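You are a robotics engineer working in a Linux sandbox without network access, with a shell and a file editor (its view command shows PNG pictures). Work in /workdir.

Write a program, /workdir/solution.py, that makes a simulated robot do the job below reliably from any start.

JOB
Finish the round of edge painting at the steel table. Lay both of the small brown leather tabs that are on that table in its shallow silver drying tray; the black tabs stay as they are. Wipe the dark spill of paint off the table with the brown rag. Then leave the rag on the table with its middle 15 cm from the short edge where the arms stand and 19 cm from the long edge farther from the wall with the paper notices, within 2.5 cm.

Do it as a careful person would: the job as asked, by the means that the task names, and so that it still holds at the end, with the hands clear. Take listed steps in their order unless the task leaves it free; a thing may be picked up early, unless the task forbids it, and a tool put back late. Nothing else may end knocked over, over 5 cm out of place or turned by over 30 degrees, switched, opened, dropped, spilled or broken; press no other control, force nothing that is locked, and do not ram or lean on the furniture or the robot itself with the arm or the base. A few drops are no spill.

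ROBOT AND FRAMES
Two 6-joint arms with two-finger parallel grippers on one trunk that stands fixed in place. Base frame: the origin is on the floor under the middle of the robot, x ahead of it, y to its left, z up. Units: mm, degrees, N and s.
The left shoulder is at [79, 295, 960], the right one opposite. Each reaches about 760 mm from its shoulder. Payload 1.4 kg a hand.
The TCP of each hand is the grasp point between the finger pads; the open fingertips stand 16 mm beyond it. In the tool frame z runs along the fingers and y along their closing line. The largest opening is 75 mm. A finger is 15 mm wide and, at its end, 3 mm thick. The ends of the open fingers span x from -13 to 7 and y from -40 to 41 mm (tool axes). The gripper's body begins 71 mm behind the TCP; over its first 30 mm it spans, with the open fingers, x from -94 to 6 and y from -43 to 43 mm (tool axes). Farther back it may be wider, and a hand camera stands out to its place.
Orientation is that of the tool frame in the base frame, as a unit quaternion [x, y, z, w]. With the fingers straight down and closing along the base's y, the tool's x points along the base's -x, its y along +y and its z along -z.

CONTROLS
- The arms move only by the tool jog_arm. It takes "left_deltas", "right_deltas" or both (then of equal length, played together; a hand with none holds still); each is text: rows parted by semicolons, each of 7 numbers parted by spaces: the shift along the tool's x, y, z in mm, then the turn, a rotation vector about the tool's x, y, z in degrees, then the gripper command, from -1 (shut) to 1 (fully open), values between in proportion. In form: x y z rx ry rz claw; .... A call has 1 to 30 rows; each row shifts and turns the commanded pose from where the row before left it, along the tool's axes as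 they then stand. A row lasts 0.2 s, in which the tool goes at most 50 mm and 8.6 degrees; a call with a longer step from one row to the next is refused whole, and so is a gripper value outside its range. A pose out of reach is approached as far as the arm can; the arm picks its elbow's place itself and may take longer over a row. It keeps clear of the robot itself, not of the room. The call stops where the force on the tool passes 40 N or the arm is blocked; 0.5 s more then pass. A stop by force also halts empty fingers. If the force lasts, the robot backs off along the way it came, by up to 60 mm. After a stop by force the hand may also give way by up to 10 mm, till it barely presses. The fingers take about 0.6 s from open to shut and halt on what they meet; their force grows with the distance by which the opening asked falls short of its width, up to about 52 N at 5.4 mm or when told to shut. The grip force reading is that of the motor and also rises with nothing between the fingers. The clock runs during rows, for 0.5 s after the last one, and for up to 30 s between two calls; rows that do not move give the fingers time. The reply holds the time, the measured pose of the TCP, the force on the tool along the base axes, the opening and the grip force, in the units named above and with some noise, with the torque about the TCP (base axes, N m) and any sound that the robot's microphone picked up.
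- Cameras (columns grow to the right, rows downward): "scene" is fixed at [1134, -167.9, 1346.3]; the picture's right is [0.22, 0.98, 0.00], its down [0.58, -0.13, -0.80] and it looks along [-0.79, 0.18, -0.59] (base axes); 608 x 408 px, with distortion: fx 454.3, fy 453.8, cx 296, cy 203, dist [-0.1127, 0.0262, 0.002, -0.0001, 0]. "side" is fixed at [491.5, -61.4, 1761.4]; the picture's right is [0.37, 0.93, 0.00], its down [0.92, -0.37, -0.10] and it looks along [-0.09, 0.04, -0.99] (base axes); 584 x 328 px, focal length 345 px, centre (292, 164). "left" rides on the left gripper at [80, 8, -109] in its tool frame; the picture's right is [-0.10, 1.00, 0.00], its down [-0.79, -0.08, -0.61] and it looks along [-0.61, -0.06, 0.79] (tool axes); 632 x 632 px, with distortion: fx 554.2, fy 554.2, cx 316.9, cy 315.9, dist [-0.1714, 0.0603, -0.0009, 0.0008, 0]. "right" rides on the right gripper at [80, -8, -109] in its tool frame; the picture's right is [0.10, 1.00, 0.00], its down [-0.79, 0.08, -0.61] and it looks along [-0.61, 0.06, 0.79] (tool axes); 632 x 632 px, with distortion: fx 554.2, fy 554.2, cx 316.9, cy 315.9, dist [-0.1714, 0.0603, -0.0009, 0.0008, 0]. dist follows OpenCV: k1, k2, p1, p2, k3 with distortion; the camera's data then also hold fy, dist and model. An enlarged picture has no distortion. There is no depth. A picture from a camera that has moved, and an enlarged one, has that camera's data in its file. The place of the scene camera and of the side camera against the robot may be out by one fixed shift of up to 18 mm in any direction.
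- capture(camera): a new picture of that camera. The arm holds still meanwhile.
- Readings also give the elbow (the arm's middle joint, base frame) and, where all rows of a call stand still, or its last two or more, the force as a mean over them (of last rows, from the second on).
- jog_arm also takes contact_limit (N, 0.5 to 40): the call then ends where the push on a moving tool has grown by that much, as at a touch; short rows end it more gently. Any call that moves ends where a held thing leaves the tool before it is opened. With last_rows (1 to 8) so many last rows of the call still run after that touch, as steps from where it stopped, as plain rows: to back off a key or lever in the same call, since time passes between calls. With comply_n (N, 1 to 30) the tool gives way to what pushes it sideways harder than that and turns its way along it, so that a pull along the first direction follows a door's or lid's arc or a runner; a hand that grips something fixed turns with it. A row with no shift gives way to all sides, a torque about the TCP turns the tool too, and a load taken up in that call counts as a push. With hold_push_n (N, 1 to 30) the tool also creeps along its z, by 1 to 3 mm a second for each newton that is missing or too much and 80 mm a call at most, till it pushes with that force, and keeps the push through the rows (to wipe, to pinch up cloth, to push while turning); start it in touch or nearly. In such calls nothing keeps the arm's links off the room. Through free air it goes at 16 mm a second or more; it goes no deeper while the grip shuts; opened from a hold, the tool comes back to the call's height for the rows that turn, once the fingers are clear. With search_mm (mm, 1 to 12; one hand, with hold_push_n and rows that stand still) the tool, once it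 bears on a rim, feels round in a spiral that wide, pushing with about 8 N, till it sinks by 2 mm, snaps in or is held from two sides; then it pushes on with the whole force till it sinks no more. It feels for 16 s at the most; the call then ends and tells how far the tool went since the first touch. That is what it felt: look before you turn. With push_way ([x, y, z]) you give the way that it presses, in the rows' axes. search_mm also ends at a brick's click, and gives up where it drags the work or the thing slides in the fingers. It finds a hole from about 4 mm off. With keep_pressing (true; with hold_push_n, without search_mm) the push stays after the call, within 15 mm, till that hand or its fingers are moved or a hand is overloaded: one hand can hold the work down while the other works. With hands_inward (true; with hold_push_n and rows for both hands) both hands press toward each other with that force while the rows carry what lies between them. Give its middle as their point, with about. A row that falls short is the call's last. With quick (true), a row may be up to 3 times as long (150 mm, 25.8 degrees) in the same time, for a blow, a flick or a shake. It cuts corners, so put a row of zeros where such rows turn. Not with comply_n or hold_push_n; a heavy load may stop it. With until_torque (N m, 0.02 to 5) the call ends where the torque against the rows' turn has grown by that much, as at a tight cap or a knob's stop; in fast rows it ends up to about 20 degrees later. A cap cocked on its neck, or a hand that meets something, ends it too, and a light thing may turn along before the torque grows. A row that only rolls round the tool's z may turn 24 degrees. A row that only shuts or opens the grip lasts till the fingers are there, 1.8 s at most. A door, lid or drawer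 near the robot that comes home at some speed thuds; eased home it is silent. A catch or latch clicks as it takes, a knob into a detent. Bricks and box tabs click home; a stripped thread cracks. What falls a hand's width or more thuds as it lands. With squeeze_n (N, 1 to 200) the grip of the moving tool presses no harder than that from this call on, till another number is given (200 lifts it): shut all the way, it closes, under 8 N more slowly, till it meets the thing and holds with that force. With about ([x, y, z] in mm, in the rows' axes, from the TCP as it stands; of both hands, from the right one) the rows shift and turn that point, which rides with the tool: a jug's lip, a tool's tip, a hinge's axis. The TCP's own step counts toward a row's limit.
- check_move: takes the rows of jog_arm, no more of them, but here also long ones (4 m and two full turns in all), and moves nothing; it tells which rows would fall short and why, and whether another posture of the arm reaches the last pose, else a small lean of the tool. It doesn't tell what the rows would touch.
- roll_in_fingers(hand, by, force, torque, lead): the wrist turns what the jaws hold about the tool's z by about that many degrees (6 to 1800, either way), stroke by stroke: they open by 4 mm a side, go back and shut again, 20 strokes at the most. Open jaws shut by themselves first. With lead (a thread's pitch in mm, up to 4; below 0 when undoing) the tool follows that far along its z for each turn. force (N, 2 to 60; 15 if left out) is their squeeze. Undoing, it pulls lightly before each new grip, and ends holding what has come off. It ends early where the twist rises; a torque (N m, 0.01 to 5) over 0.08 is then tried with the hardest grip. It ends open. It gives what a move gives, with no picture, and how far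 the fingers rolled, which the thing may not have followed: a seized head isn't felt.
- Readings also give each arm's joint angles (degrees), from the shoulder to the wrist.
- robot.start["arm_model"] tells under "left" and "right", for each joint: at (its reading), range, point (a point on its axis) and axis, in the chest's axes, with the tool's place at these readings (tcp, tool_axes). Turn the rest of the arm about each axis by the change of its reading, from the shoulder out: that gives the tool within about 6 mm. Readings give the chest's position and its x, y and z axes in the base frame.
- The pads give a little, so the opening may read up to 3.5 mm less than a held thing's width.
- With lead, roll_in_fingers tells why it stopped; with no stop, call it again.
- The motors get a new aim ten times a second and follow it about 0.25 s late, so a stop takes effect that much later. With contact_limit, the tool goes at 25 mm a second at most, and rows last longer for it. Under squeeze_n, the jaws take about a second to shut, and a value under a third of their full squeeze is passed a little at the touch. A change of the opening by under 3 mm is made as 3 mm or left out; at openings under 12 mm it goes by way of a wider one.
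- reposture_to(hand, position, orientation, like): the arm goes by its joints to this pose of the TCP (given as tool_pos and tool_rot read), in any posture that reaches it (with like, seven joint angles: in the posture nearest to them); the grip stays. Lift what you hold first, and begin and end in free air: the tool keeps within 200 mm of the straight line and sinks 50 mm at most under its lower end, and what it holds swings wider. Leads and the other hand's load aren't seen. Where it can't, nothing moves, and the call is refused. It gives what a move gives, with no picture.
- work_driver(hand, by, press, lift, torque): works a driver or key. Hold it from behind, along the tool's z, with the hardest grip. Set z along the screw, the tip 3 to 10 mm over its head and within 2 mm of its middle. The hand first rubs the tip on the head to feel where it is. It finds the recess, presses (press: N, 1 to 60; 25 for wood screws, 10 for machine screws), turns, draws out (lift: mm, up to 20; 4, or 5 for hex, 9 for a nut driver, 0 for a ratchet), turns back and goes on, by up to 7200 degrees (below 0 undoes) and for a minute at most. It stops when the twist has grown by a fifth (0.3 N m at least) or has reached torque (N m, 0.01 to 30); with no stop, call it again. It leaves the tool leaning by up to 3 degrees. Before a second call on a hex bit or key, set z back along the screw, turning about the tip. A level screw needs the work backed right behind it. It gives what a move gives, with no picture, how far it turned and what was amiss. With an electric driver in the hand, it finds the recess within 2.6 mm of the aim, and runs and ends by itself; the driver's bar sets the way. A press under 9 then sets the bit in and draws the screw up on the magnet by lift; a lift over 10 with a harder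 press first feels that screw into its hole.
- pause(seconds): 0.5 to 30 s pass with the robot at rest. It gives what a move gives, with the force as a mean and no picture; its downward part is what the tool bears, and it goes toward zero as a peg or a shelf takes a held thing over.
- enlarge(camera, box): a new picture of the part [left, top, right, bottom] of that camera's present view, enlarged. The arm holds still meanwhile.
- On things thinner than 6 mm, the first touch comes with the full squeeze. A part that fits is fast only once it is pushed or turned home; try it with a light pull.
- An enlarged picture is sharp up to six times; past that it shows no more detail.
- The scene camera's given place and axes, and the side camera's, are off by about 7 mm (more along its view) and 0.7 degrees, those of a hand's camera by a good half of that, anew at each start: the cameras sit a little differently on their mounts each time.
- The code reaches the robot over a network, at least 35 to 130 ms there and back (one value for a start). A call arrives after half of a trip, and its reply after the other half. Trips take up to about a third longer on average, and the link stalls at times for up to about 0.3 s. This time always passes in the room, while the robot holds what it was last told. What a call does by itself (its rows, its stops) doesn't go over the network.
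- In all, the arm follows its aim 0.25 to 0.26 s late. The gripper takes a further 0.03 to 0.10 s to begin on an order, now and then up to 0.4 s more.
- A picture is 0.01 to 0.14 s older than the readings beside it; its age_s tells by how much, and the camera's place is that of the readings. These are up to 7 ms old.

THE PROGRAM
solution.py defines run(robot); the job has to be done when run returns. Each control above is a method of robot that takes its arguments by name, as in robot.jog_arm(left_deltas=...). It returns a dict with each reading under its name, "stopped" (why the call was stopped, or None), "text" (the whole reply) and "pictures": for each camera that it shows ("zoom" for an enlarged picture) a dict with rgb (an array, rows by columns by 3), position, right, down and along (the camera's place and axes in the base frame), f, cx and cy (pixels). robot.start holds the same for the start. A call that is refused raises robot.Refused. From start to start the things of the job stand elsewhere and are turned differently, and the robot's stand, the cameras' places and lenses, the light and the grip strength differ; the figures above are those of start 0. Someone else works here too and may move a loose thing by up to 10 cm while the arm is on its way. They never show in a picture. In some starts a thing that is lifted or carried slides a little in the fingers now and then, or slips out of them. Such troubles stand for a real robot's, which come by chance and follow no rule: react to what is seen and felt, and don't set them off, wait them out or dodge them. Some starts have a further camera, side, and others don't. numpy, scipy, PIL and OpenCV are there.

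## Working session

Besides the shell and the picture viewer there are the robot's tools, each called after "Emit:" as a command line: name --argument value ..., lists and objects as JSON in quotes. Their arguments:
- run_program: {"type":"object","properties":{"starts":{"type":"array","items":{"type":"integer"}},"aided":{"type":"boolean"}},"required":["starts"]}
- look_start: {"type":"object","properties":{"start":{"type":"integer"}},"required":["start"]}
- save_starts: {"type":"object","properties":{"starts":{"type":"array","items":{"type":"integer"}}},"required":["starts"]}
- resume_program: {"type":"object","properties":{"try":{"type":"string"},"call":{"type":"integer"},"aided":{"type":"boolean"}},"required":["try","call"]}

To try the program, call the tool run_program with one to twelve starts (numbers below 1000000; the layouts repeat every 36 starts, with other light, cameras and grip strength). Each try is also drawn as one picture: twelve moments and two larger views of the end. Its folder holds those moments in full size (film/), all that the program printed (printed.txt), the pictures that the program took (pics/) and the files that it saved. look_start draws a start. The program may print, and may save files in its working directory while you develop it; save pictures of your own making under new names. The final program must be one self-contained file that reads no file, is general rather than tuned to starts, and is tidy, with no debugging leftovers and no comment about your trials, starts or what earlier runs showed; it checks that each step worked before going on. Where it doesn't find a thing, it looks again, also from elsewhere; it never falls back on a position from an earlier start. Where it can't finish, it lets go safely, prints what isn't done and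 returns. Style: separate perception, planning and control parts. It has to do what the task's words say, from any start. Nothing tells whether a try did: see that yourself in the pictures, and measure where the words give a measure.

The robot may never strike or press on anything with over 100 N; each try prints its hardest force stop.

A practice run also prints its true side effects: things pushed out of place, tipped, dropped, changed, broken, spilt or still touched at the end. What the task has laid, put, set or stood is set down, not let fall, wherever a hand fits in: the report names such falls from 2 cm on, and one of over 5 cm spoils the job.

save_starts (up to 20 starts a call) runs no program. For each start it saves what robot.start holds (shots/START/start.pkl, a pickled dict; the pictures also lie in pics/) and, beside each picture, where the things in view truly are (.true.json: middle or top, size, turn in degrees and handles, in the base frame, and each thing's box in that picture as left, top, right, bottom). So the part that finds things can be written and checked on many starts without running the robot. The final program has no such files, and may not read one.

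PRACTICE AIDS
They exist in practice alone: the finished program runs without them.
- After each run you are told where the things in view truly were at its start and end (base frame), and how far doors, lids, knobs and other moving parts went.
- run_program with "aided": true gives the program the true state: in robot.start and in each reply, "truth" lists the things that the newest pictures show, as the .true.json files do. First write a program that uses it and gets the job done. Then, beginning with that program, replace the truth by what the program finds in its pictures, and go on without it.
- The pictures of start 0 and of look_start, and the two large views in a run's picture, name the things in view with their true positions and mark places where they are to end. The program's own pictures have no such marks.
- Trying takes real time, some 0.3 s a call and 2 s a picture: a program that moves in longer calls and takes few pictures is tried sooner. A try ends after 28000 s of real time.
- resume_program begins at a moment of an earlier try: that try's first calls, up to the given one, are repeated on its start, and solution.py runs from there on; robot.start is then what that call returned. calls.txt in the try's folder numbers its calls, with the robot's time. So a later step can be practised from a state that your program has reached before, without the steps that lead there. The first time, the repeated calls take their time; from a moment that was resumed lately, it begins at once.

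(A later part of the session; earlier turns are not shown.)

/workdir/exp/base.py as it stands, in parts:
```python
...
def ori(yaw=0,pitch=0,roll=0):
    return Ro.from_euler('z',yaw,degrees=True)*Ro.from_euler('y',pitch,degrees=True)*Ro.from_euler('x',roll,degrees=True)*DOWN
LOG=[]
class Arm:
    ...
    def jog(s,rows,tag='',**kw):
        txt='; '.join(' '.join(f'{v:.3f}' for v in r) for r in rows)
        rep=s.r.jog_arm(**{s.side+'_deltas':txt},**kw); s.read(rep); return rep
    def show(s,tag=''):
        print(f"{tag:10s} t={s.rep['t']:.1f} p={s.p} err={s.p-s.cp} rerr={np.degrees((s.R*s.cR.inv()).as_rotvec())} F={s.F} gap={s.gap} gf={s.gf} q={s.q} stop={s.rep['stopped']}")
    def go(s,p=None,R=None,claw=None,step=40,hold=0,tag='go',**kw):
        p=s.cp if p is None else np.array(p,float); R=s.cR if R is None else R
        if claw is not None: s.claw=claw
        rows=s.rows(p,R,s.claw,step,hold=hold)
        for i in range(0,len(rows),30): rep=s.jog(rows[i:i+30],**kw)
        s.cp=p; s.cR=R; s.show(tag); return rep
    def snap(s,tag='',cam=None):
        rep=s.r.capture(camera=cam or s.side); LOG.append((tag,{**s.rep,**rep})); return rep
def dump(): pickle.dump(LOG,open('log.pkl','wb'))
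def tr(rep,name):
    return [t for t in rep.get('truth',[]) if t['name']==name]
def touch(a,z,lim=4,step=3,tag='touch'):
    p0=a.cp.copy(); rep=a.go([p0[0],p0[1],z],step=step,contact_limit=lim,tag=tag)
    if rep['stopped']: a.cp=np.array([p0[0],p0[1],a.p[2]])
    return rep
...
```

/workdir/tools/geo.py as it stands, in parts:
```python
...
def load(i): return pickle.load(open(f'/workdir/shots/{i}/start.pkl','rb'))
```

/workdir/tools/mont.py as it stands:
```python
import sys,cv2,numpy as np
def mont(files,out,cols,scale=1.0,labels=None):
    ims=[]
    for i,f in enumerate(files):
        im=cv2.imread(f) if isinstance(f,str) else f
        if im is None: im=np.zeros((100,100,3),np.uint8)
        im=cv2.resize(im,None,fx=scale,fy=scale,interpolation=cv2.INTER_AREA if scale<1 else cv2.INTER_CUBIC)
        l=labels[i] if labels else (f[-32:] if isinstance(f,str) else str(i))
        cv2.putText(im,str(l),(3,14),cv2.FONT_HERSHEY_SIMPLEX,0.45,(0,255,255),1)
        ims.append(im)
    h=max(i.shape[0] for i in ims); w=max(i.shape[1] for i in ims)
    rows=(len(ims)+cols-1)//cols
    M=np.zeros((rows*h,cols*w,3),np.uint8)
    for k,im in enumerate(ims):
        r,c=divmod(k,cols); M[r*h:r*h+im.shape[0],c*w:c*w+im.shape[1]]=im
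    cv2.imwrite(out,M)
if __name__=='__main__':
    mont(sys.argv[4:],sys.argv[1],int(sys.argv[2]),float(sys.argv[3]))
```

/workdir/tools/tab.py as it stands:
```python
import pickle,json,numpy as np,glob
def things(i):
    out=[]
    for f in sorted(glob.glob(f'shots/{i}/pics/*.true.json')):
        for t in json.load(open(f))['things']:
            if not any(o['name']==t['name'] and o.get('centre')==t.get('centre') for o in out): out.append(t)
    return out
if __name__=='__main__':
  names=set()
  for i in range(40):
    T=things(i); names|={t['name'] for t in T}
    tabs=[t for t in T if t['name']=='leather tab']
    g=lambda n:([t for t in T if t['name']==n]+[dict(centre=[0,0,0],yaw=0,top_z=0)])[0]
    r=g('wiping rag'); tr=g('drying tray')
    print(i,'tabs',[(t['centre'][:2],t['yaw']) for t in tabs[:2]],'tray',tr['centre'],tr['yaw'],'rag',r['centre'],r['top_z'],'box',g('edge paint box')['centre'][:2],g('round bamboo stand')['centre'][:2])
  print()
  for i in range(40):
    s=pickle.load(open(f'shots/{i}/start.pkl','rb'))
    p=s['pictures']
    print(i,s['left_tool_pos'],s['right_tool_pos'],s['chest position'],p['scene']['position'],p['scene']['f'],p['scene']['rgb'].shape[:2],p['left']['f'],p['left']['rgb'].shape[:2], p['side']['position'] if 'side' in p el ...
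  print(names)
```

View /workdir/view/b.png

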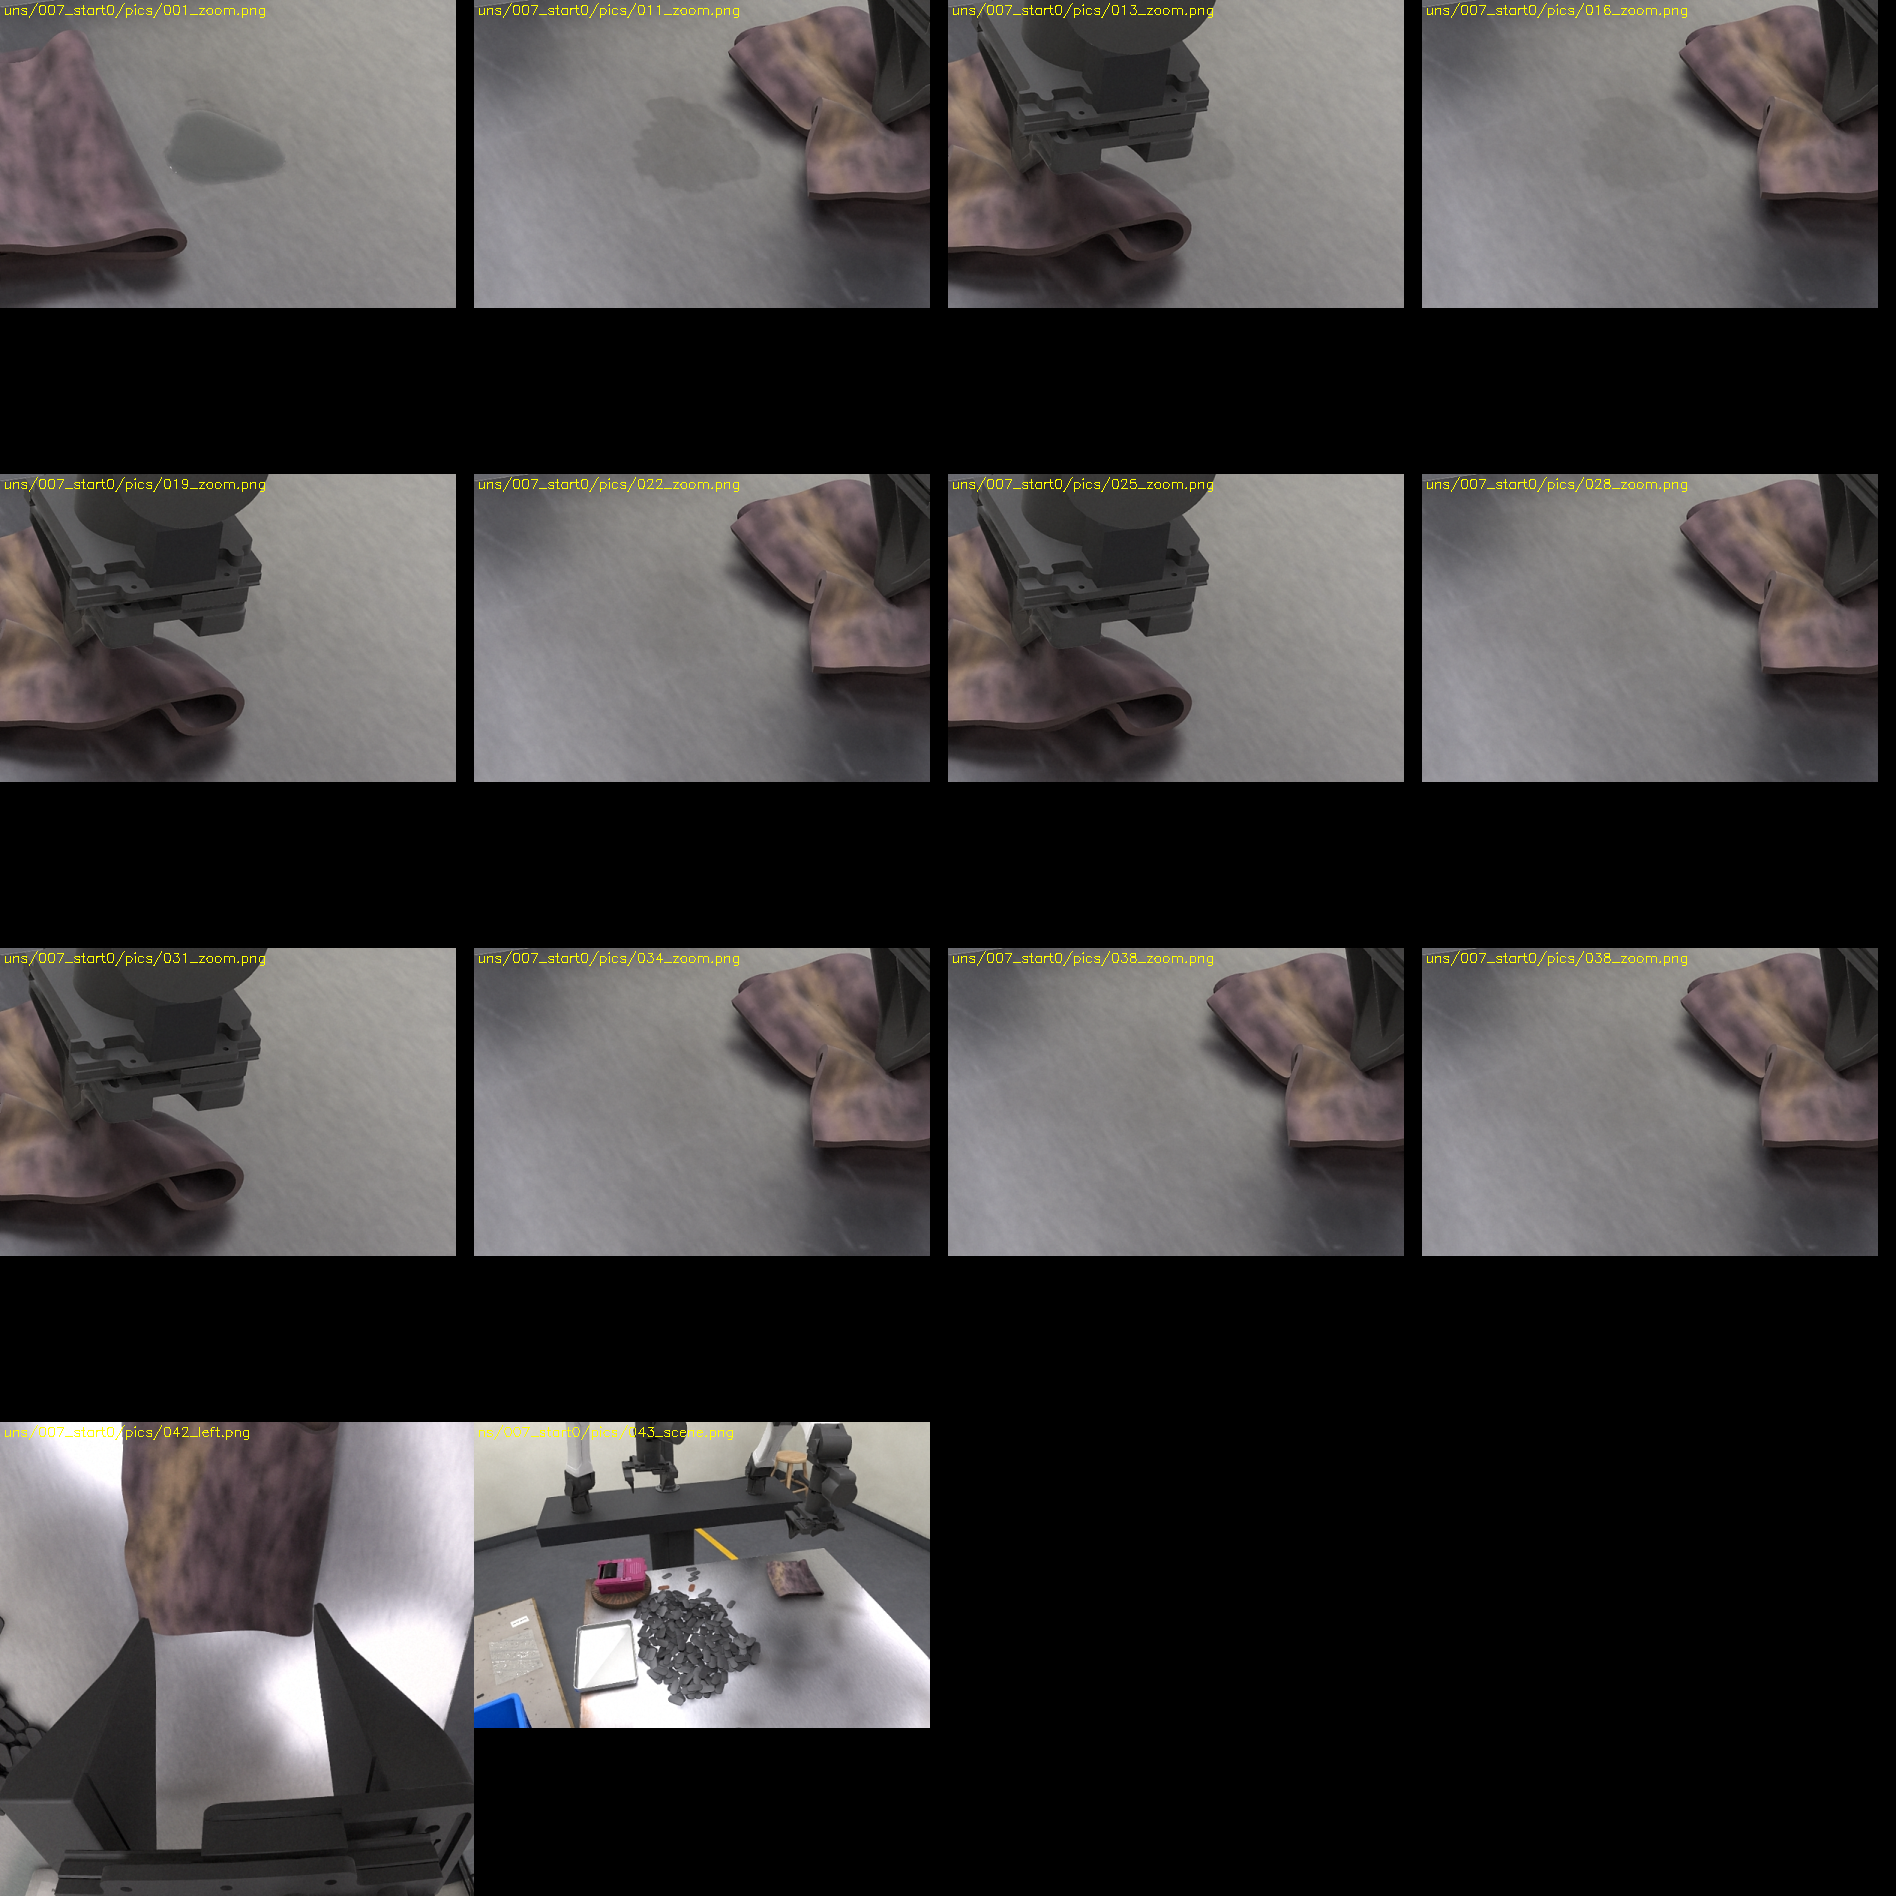

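```bash
cd /workdir; cat >> tools/geo.py <<'E'
E
cat > exp/e3.py <<'E'
def proj(p,X):
    c=np.array([p['right'],p['down'],p['along']])@(np.array(X,float)-p['position'])
    return np.array([p['f']*c[0]/c[2]+p['cx'],p['f']*c[1]/c[2]+p['cy']])
def run(robot):
    a=Arm(robot,'left'); sc=robot.start['pictures']['scene']
    def zoom(w=60):
        u=proj(sc,a.p+[0,0,40]); LOG.append(('z',{**a.rep,**robot.enlarge(camera='scene',box=[int(u[0]-w*1.2),int(u[1]-w),int(u[0]+w*1.2),int(u[1]+w)])}))
    a.go([560,230,850],ori(-20),claw=-0.2,hold=2); zoom(); a.snap()
    robot.enlarge(camera='left',box=[210,190,420,400])
    a.go([560,230,850],ori(70),hold=2); zoom()
    a.go([560,230,850],ori(70,-45),hold=2); zoom()
    a.go([560,230,850],ori(-20,-45),hold=2); zoom()
    dump()
E
cat exp/base.py exp/e3.py > solution.py
```

```text
(no output)
```

Emit:
run_program --starts '[0]'

```text
start 0: the program ran to its end; ended at 12 s after 10 calls; force stops 0; side effects: none; picture: runs/008_start0/film.png
truly, at the start (base frame, mm): leather tab middle [392.0, -85.0, 751.0], turned -90.0 degrees; drying tray middle [600.0, -245.0, 758.0], turned 0.0 degrees; leather tab middle [410.0, -10.0, 751.0], turned 156.0 degrees; wiping rag middle [436.0, 143.0, 760.0], its own corners [[357.0, 187.0, 759.0], [362.0, 91.0, 762.0], [510.0, 70.0, 757.0], [502.0, 163.0, 760.0]], 39% lying open; pink paint box flap middle [364.0, -152.0, 807.0], turned to -0.0 degrees (shut 0.0, open 115.0); edge paint box middle [360.0, -194.0, 788.0], turned -95.0 degrees; pink box roller middle [358.0, -224.0, 794.0], turned to 0.0 degrees (shut 0.0, open 360.0); leather tab middle [340.0, -68.0, 751.0], turned -58.0 degrees; leather tab middle [324.0, 7.0, 751.0], turned -88.0 degrees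; leather tab middle [347.0, 14.0, 751.0], turned -66.0 degrees; round bamboo stand middle [374.0, -199.0, 759.0], turned -90.0 degrees; leather tab middle [370.0, 3.0, 751.0], turned -68.0 degrees; leather tab middle [419.0, -96.0, 754.0], turned -45.0 degrees; leather tab middle [425.0, -118.0, 755.0], turned -63.0 degrees; leather tab middle [423.0, -82.0, 753.0], turned -13.0 degrees; leather tab middle [432.0, -76.0, 759.0], turned 2.0 degrees
truly, at the end (base frame, mm): leather tab middle [392.0, -85.0, 751.0], turned -90.0 degrees; drying tray middle [600.0, -245.0, 758.0], turned 0.0 degrees; leather tab middle [410.0, -10.0, 751.0], turned 156.0 degrees; wiping rag middle [436.0, 143.0, 760.0], its own corners [[357.0, 187.0, 759.0], [362.0, 91.0, 762.0], [510.0, 70.0, 757.0], [502.0, 163.0, 760.0]], 39% lying open; leather tab middle [499.0, 76.0, 751.0], turned -45.0 degrees; leather tab middle [526.0, 46.0, 753.0], turned 3.0 degrees; leather tab middle [519.0, 42.0, 758.0], turned 1.0 degrees; leather tab middle [627.0, 71.0, 755.0], turned 25.0 degrees; leather tab middle [639.0, 76.0, 758.0], turned -51.0 degrees; leather tab middle [562.0, 44.0, 752.0], turned 7.0 degrees; leather tab middle [638.0, 75.0, 754.0], turned -52.0 degrees; leather tab middle [561.0, 40.0, 756.0], turned 33.0 degrees; leather tab middle [622.0, 62.0, 756.0], turned -4.0 degrees; pink paint box flap middle [364.0, -152.0, 807.0], turned to -0.0 degrees (shut 0.0, open 115.0); leather tab middle [572.0, 40.0, 758.0], turned -68.0 degrees; leather tab middle [654.0, 87.0, 752.0], turned -19.0 degrees
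truly, parts that move: pink paint box flap turns from 0 (shut) to 115 (open) degrees: -0 at the start, -0 to -0 on the way, -0 at the end; pink box roller turns from 0 (shut) to 360 (open) degrees: 0 at the start, 0 to 0 on the way, 0 at the end
go         t=2.0 p=[544.6 226.9 877. ] err=[-15.4  -3.1  27. ] rerr=[-1.  -5.9  3. ] F=[-10.9   1.6  -1.5] gap=29.6 gf=0.0 q=[ 9.3 67.1  0.  23.4 83.6 90.1 -7.8] stop=None
go         t=5.7 p=[522.8 229.9 863.1] err=[-37.2  -0.1  13.1] rerr=[0.1 0.5 2.2] F=[ 7.6 -0.8  0.2] gap=29.6 gf=0.1 q=[ 3.4 52.   0.  56.2 72.4 90.  75.6] stop=None
go         t=8.0 p=[527.4 229.7 874.8] err=[-32.6  -0.3  24.8] rerr=[-1.  -1.3  2.7] F=[0.  0.1 1.2] gap=29.6 gf=0.0 q=[ 18.9  47.6   0.   65.3  67.3 134.5  92.4] stop=None
go         t=11.4 p=[523.5 230.3 863.5] err=[-36.5   0.3  13.5] rerr=[0.1 0.4 3.3] F=[ 0.2 -0.8 -1.2] gap=29.6 gf=0.0 q=[  6.7  22.6   0.  114.3  -1.1  83.1  -7.1] stop=None
```

```bash
cd /workdir; d=runs/008_start0/pics; python3 tools/mont.py view/b.png 3 1 $(ls $d/*.png | grep -v 000_)
```

```text
(no output)
```

View /workdir/view/b.png

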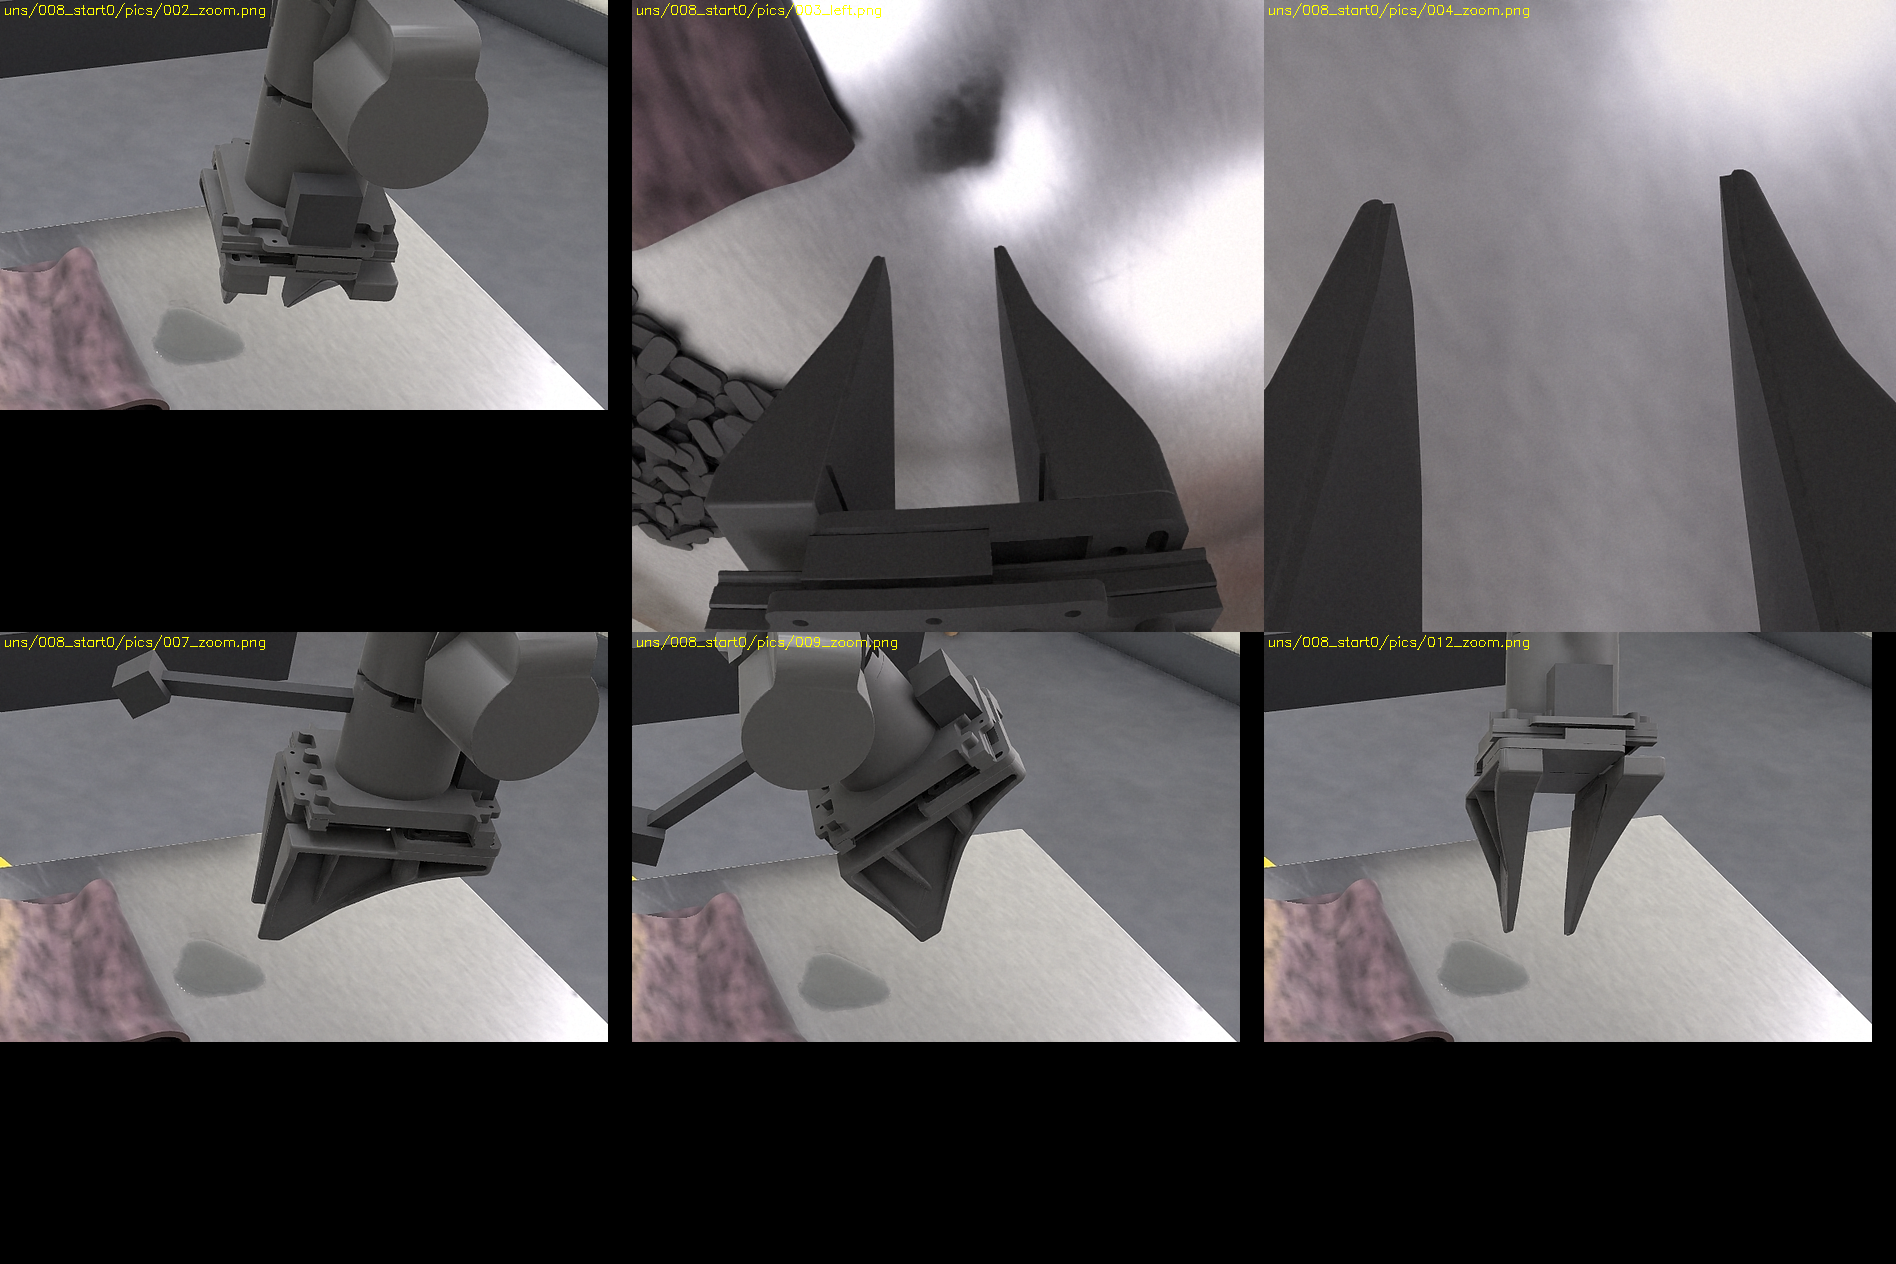

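```bash
cd /workdir; cat > tools/col.py <<'E'
import sys; sys.path.insert(0,'tools')
from geo import *
np.set_printoptions(precision=2,suppress=True,linewidth=200)
def chroma(rgb):
    L=np.log(cv2.GaussianBlur(rgb.astype(np.float32),(0,0),1.0)+4)
    a=L[...,0]-L[...,1]; b=L[...,1]-L[...,2]
    g=rgb.mean(2); m=(g>50)&(g<230)&(np.abs(a)<.15)&(np.abs(b)<.15)
    return a-np.median(a[m]),b-np.median(b[m]),(np.median(a[m]),np.median(b[m]))
for cam in('right','left'):
  for i in range(0,40):
    p=load(i)['pictures'][cam]; a,b,w=chroma(p['rgb'])
    T=json.load(open(f'shots/{i}/pics/000_{cam}.true.json'))['things']
    out=''
    for t in [t for t in T if t['name']=='leather tab'][:2]:
        if 'box' in t:
            x0,y0,x1,y1=t['box']; x,y=(x0+x1)//2,(y0+y1)//2
            if 5<x<627 and 5<y<627 and a[y,x]>.1: out+=f" tab {p['rgb'][y,x]} a={a[y,x]:.2f} b={b[y,x]:.2f}"
    for t in [t for t in T if t['name']=='wiping rag' and cam=='left']:
        x0,y0,x1,y1=np.clip(t['box'],0,631); s=np.s_[y0+(y1-y0)//4:y0+(y1-y0)//2,x0+(x1-x0)//5:x1-(x1-x0)//4]
        out+=f" rag a={np.percentile(a[s],[2,50,98])} b={np.percentile(b[s],[2,50,98])}"
    if i<22: print(cam,i,np.array(w),out)
ims=[]
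for i,c in((0,'right'),(15,'right'),(1,'left'),(0,'scene'),(3,'scene'),(7,'scene')):
    a,b,_=chroma(load(i)['pictures'][c]['rgb'])
    ims.append(np.clip(np.stack([128+b*0,128+b*300,128+a*300],-1),0,255).astype(np.uint8))
mont(ims,'view/a.png',3,1)
E
python3 tools/col.py
```

```text
right 0 [-0.08 -0.06]  tab [144 111 100] a=0.34 b=0.17 tab [146 107  88] a=0.38 b=0.24
right 1 [ 0.04 -0.01]  tab [167 115  98] a=0.32 b=0.16 tab [169 111  89] a=0.37 b=0.22
right 2 [ 0.02 -0.02]  tab [137  93  79] a=0.35 b=0.17 tab [159 104  82] a=0.39 b=0.25
right 3 [0.02 0.  ]  tab [136  89  71] a=0.39 b=0.21 tab [164 109  86] a=0.37 b=0.22
right 4 [0.01 0.  ]  tab [146 100  83] a=0.36 b=0.18 tab [162 105  82] a=0.40 b=0.24
right 5 [ 0.02 -0.01]  tab [166 114  97] a=0.35 b=0.17 tab [169 111  88] a=0.39 b=0.24
right 6 [-0.01 -0.02] 
right 7 [0.05 0.05] 
right 8 [ 0.04 -0.01]  tab [151 102  87] a=0.35 b=0.15 tab [166 107  82] a=0.39 b=0.25
right 9 [0.05 0.02]  tab [143  92  73] a=0.37 b=0.20 tab [164 104  77] a=0.40 b=0.26
right 10 [-0.05 -0.04] 
right 11 [0.03 0.01]  tab [143  93  74] a=0.38 b=0.22 tab [150 101  79] a=0.35 b=0.22
right 12 [ 0.02 -0.02]  tab [147  97  80] a=0.38 b=0.21 tab [157 103  82] a=0.39 b=0.23
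right 13 [0.05 0.02]  tab [111  69  52] a=0.39 b=0.24 tab [115  74  58] a=0.39 b=0.22
right 14 [0.03 0.02] 
right 15 [-0.   -0.03]  tab [108  74  62] a=0.37 b=0.21 tab [119  79  65] a=0.39 b=0.24
right 16 [ 0.03 -0.03]  tab [108  70  55] a=0.39 b=0.25 tab [135  85  67] a=0.41 b=0.27
right 17 [0.03 0.01]  tab [141  95  79] a=0.36 b=0.16 tab [148  96  73] a=0.40 b=0.24
right 18 [0.04 0.02]  tab [176 115  91] a=0.37 b=0.21 tab [179 116  89] a=0.39 b=0.24
right 19 [-0.02 -0.04]  tab [149 102  85] a=0.39 b=0.22 tab [152 103  84] a=0.39 b=0.23
right 20 [-0.03 -0.04]  tab [139  95  78] a=0.40 b=0.23 tab [149 103  86] a=0.38 b=0.22
right 21 [0.02 0.02]  tab [141  96  79] a=0.35 b=0.17 tab [150  98  76] a=0.39 b=0.22
left 0 [ 0.03 -0.04]  tab [115  69  51] a=0.45 b=0.34 rag a=[0.13 0.16 0.19] b=[-0.05 -0.01  0.21]
left 1 [-0.03 -0.07]  tab [105  70  54] a=0.44 b=0.31 rag a=[0.14 0.17 0.2 ] b=[-0.06 -0.01  0.21]
left 2 [ 0.04 -0.01]  rag a=[0.13 0.17 0.2 ] b=[-0.03  0.01  0.23]
left 3 [ 0.02 -0.03]  rag a=[0.12 0.16 0.2 ] b=[-0.05 -0.    0.22]
left 4 [-0.02 -0.02]  tab [88 55 38] a=0.46 b=0.35 tab [105  67  49] a=0.44 b=0.31 rag a=[0.16 0.17 0.19] b=[-0.04 -0.    0.22]
left 5 [ 0.02 -0.02]  tab [116  70  49] a=0.45 b=0.36 rag a=[0.14 0.17 0.19] b=[-0.04  0.    0.22]
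left 6 [-0.   -0.02]  tab [149  94  67] a=0.45 b=0.34 tab [152  98  74] a=0.43 b=0.30 rag a=[0.14 0.16 0.19] b=[-0.05 -0.01  0.2 ]
left 7 [0.05 0.01]  rag a=[0.13 0.17 0.2 ] b=[-0.03  0.01  0.23]
left 8 [-0.05 -0.07]  tab [92 60 44] a=0.47 b=0.35 tab [107  70  51] a=0.45 b=0.36 rag a=[0.14 0.17 0.2 ] b=[-0.04 -0.    0.22]
left 9 [ 0.02 -0.02]  tab [130  80  57] a=0.45 b=0.33 rag a=[0.15 0.17 0.2 ] b=[-0.05 -0.    0.21]
left 10 [ 0.01 -0.05]  tab [139  87  65] a=0.44 b=0.33 rag a=[0.15 0.17 0.2 ] b=[-0.03  0.01  0.22]
left 11 [0.08 0.04]  tab [130  73  48] a=0.47 b=0.36 tab [138  80  54] a=0.44 b=0.34 rag a=[0.15 0.17 0.19] b=[-0.04 -0.    0.21]
left 12 [-0.   -0.05]  tab [111  69  51] a=0.46 b=0.34 tab [119  74  55] a=0.46 b=0.33 rag a=[0.15 0.17 0.19] b=[-0.04 -0.    0.21]
left 13 [0.07 0.02]  rag a=[0.15 0.17 0.2 ] b=[-0.04  0.    0.22]
left 14 [ 0.02 -0.03]  rag a=[0.12 0.16 0.19] b=[-0.06 -0.03  0.19]
left 15 [-0.04 -0.09]  rag a=[0.12 0.16 0.19] b=[-0.05 -0.    0.22]
left 16 [ 0.03 -0.04]  rag a=[0.14 0.17 0.19] b=[-0.04 -0.    0.22]
left 17 [0.04 0.  ]  tab [103  60  41] a=0.46 b=0.36 rag a=[0.15 0.17 0.19] b=[-0.05 -0.01  0.21]
left 18 [-0.12 -0.1 ]  tab [110  77  62] a=0.44 b=0.32 rag a=[0.14 0.17 0.19] b=[-0.04 -0.    0.21]
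left 19 [-0.01 -0.05]  tab [101  62  44] a=0.47 b=0.36 rag a=[0.11 0.16 0.19] b=[-0.05 -0.01  0.21]
left 20 [-0.01 -0.05]  rag a=[-0.01  0.16  0.19] b=[-0.03  0.02  0.22]
left 21 [ 0.02 -0.01]  rag a=[0.12 0.16 0.19] b=[-0.04 -0.    0.21]
```

View /workdir/view/a.png

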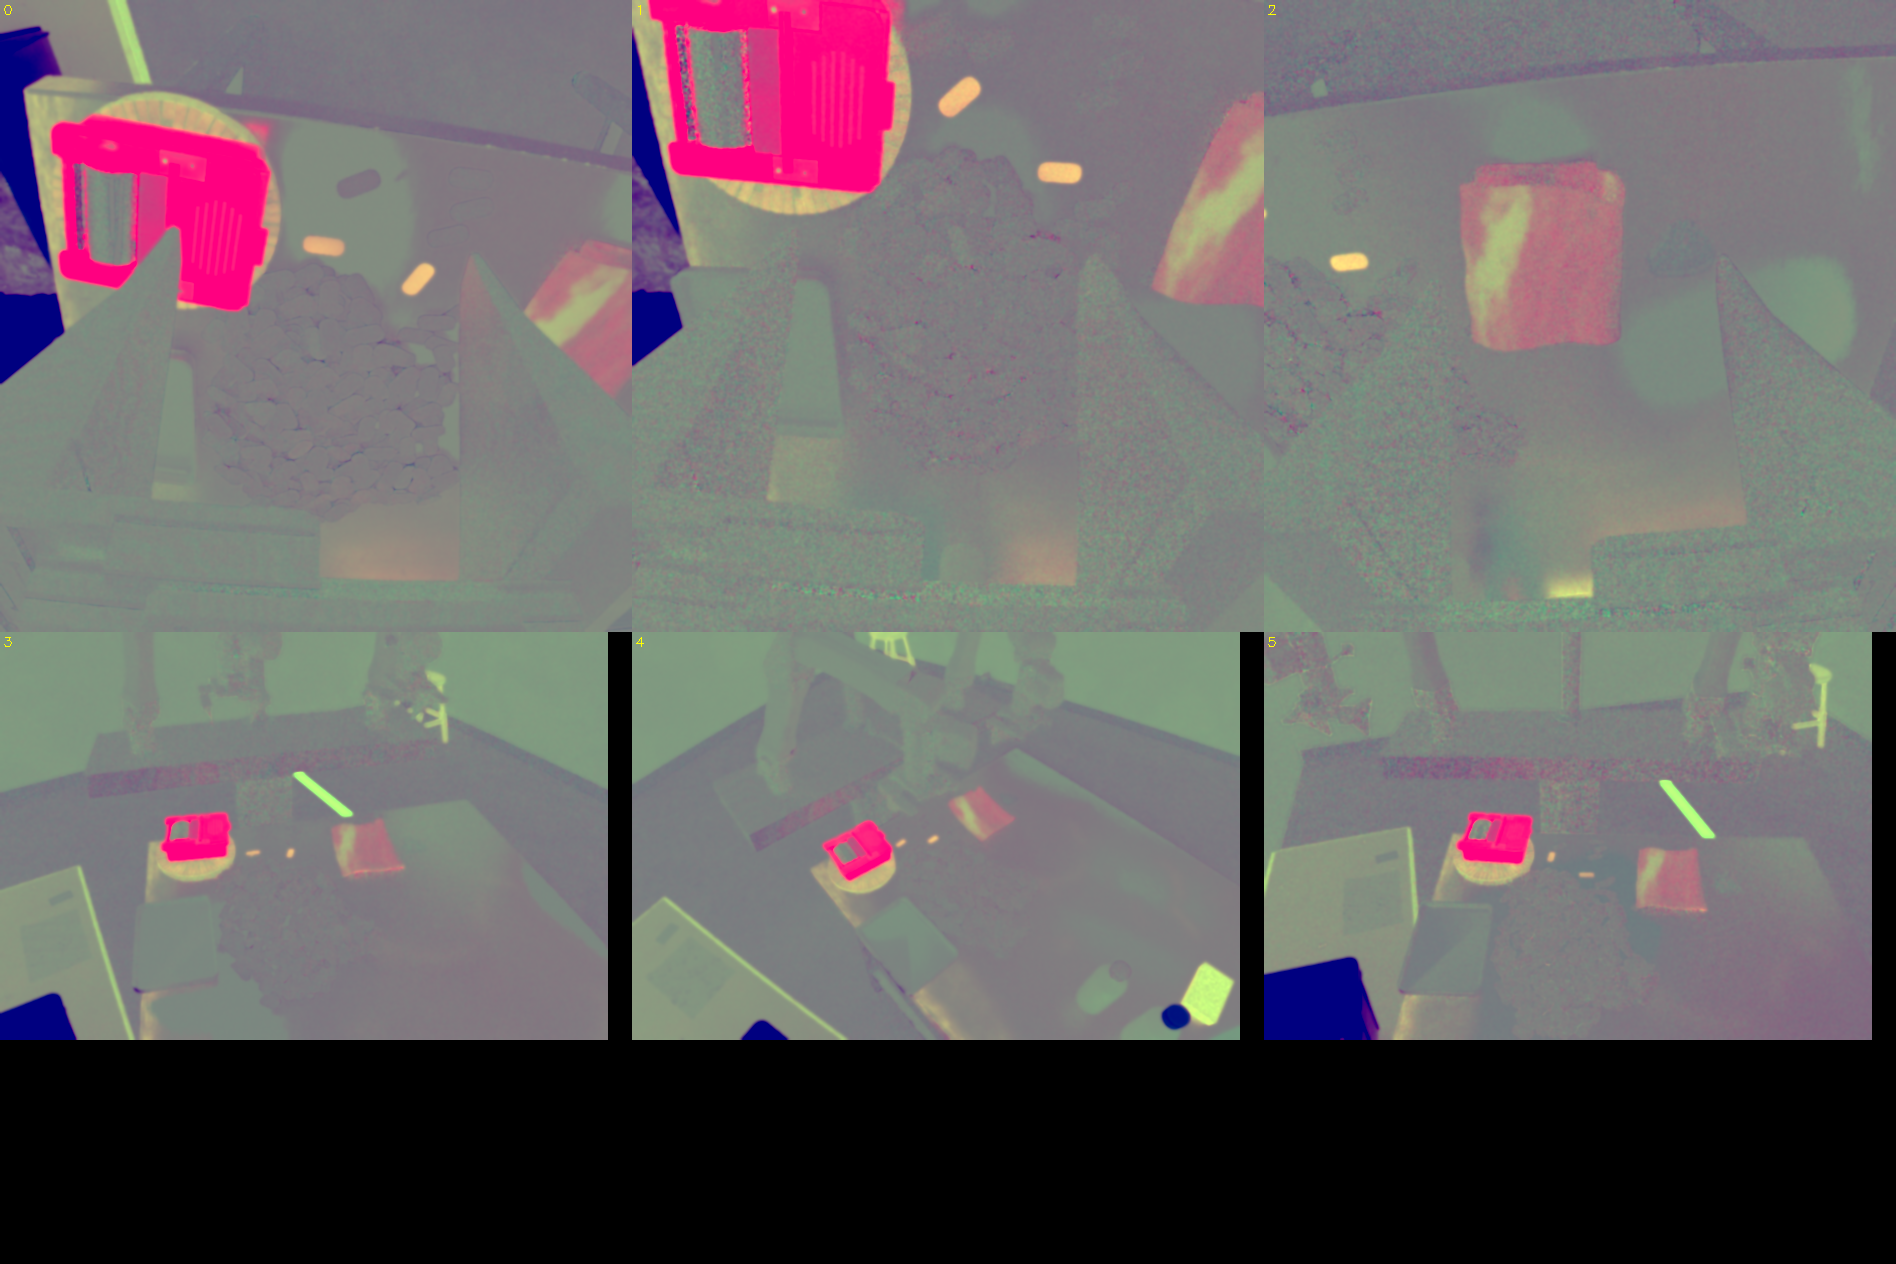

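```bash
cd /workdir; cat >> exp/base.py <<'E'
def chroma(rgb):
    L=np.log(cv2.GaussianBlur(rgb.astype(np.float32),(0,0),1.0)+4)
    a=L[...,0]-L[...,1]; b=L[...,1]-L[...,2]
    g=rgb.mean(2); m=(g>50)&(g<230)&(np.abs(a)<.15)&(np.abs(b)<.15)
    return a-np.median(a[m]),b-np.median(b[m])
def back(p,uv,z):
    K=np.array([[p['f'],0,p['cx']],[0,p.get('fy',p['f']),p['cy']],[0,0,1]])
    n=cv2.undistortPoints(np.asarray(uv,np.float64).reshape(-1,1,2),K,np.array(p.get('dist',np.zeros(5)),float)).reshape(-1,2)
    d=np.c_[n,np.ones(len(n))]@np.array([p['right'],p['down'],p['along']])
    return p['position']+d*((z-p['position'][2])/d[:,2:3])
def tabs(p,z=752):
    a,b=chroma(p['rgb']); m=((a>.2)&(b>.07)).astype(np.uint8); out=[]
    for c in cv2.findContours(m,cv2.RETR_EXTERNAL,cv2.CHAIN_APPROX_NONE)[0]:
        if len(c)<30: continue
        P=back(p,c[:,0],z)[:,:2].astype(np.float32); M=cv2.moments(P)
        if not 200<M['m00']<700: continue
        ang=0.5*np.degrees(np.arctan2(2*M['mu11'],M['mu20']-M['mu02']))
        out.append((np.array([M['m10'],M['m01']])/M['m00'],ang,M['m00'],cv2.minAreaRect(P)[1]))
    return out
E
cat > exp/e4.py <<'E'
def run(robot):
    a=Arm(robot,'right')
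    c=np.array(tr(robot.start,'leather tab')[1]['centre'][:2]); home=c.copy()
    yaw=90
    for roll in(0,-3,3,-6,6,-9,9):
        print('=== roll',roll)
        cmd=c.copy()
        for z in(830,800,783):
            a.go([*cmd,z],ori(yaw,0,roll),claw=-0.2,hold=1)
            rep=a.snap(f'r{roll}z{z}'); T=tabs(rep['pictures']['right'])
            c,ang,area,sz=min(T,key=lambda t:np.linalg.norm(t[0]-c))
            tip=a.p+a.R.apply([2,0,16]); e=c-tip[:2]
            print('   tab',c,round(ang,1),round(area),np.array(sz),'e',e,'true',tr(rep,'leather tab')[1]['centre'])
            cmd=a.cp[:2]+e; yaw=(ang-20)%180+20
        a.go([*cmd,778]); touch(a,750,3,step=2)
        a.jog([[0]*6+[a.claw]]*3,hold_push_n=4); a.show('push')
        a.snap('touch')
        a.claw=-1
        a.jog([[0]*6+[-1]]*8,hold_push_n=4,squeeze_n=12); a.show('pinch')
        a.cp[2]=a.p[2]
        a.go(a.cp+[0,0,40],step=10,hold=1)
        rep=a.snap('lift'); print('   LIFTED',a.gap,tr(rep,'leather tab')[1])
        a.go([*a.cp[:2],782]); touch(a,750,3,step=2)
        a.go(claw=-0.2,hold=3); a.go(a.cp+[0,0,60],step=15)
    dump()
E
cat exp/base.py exp/e4.py > solution.py
```

```text
(no output)
```

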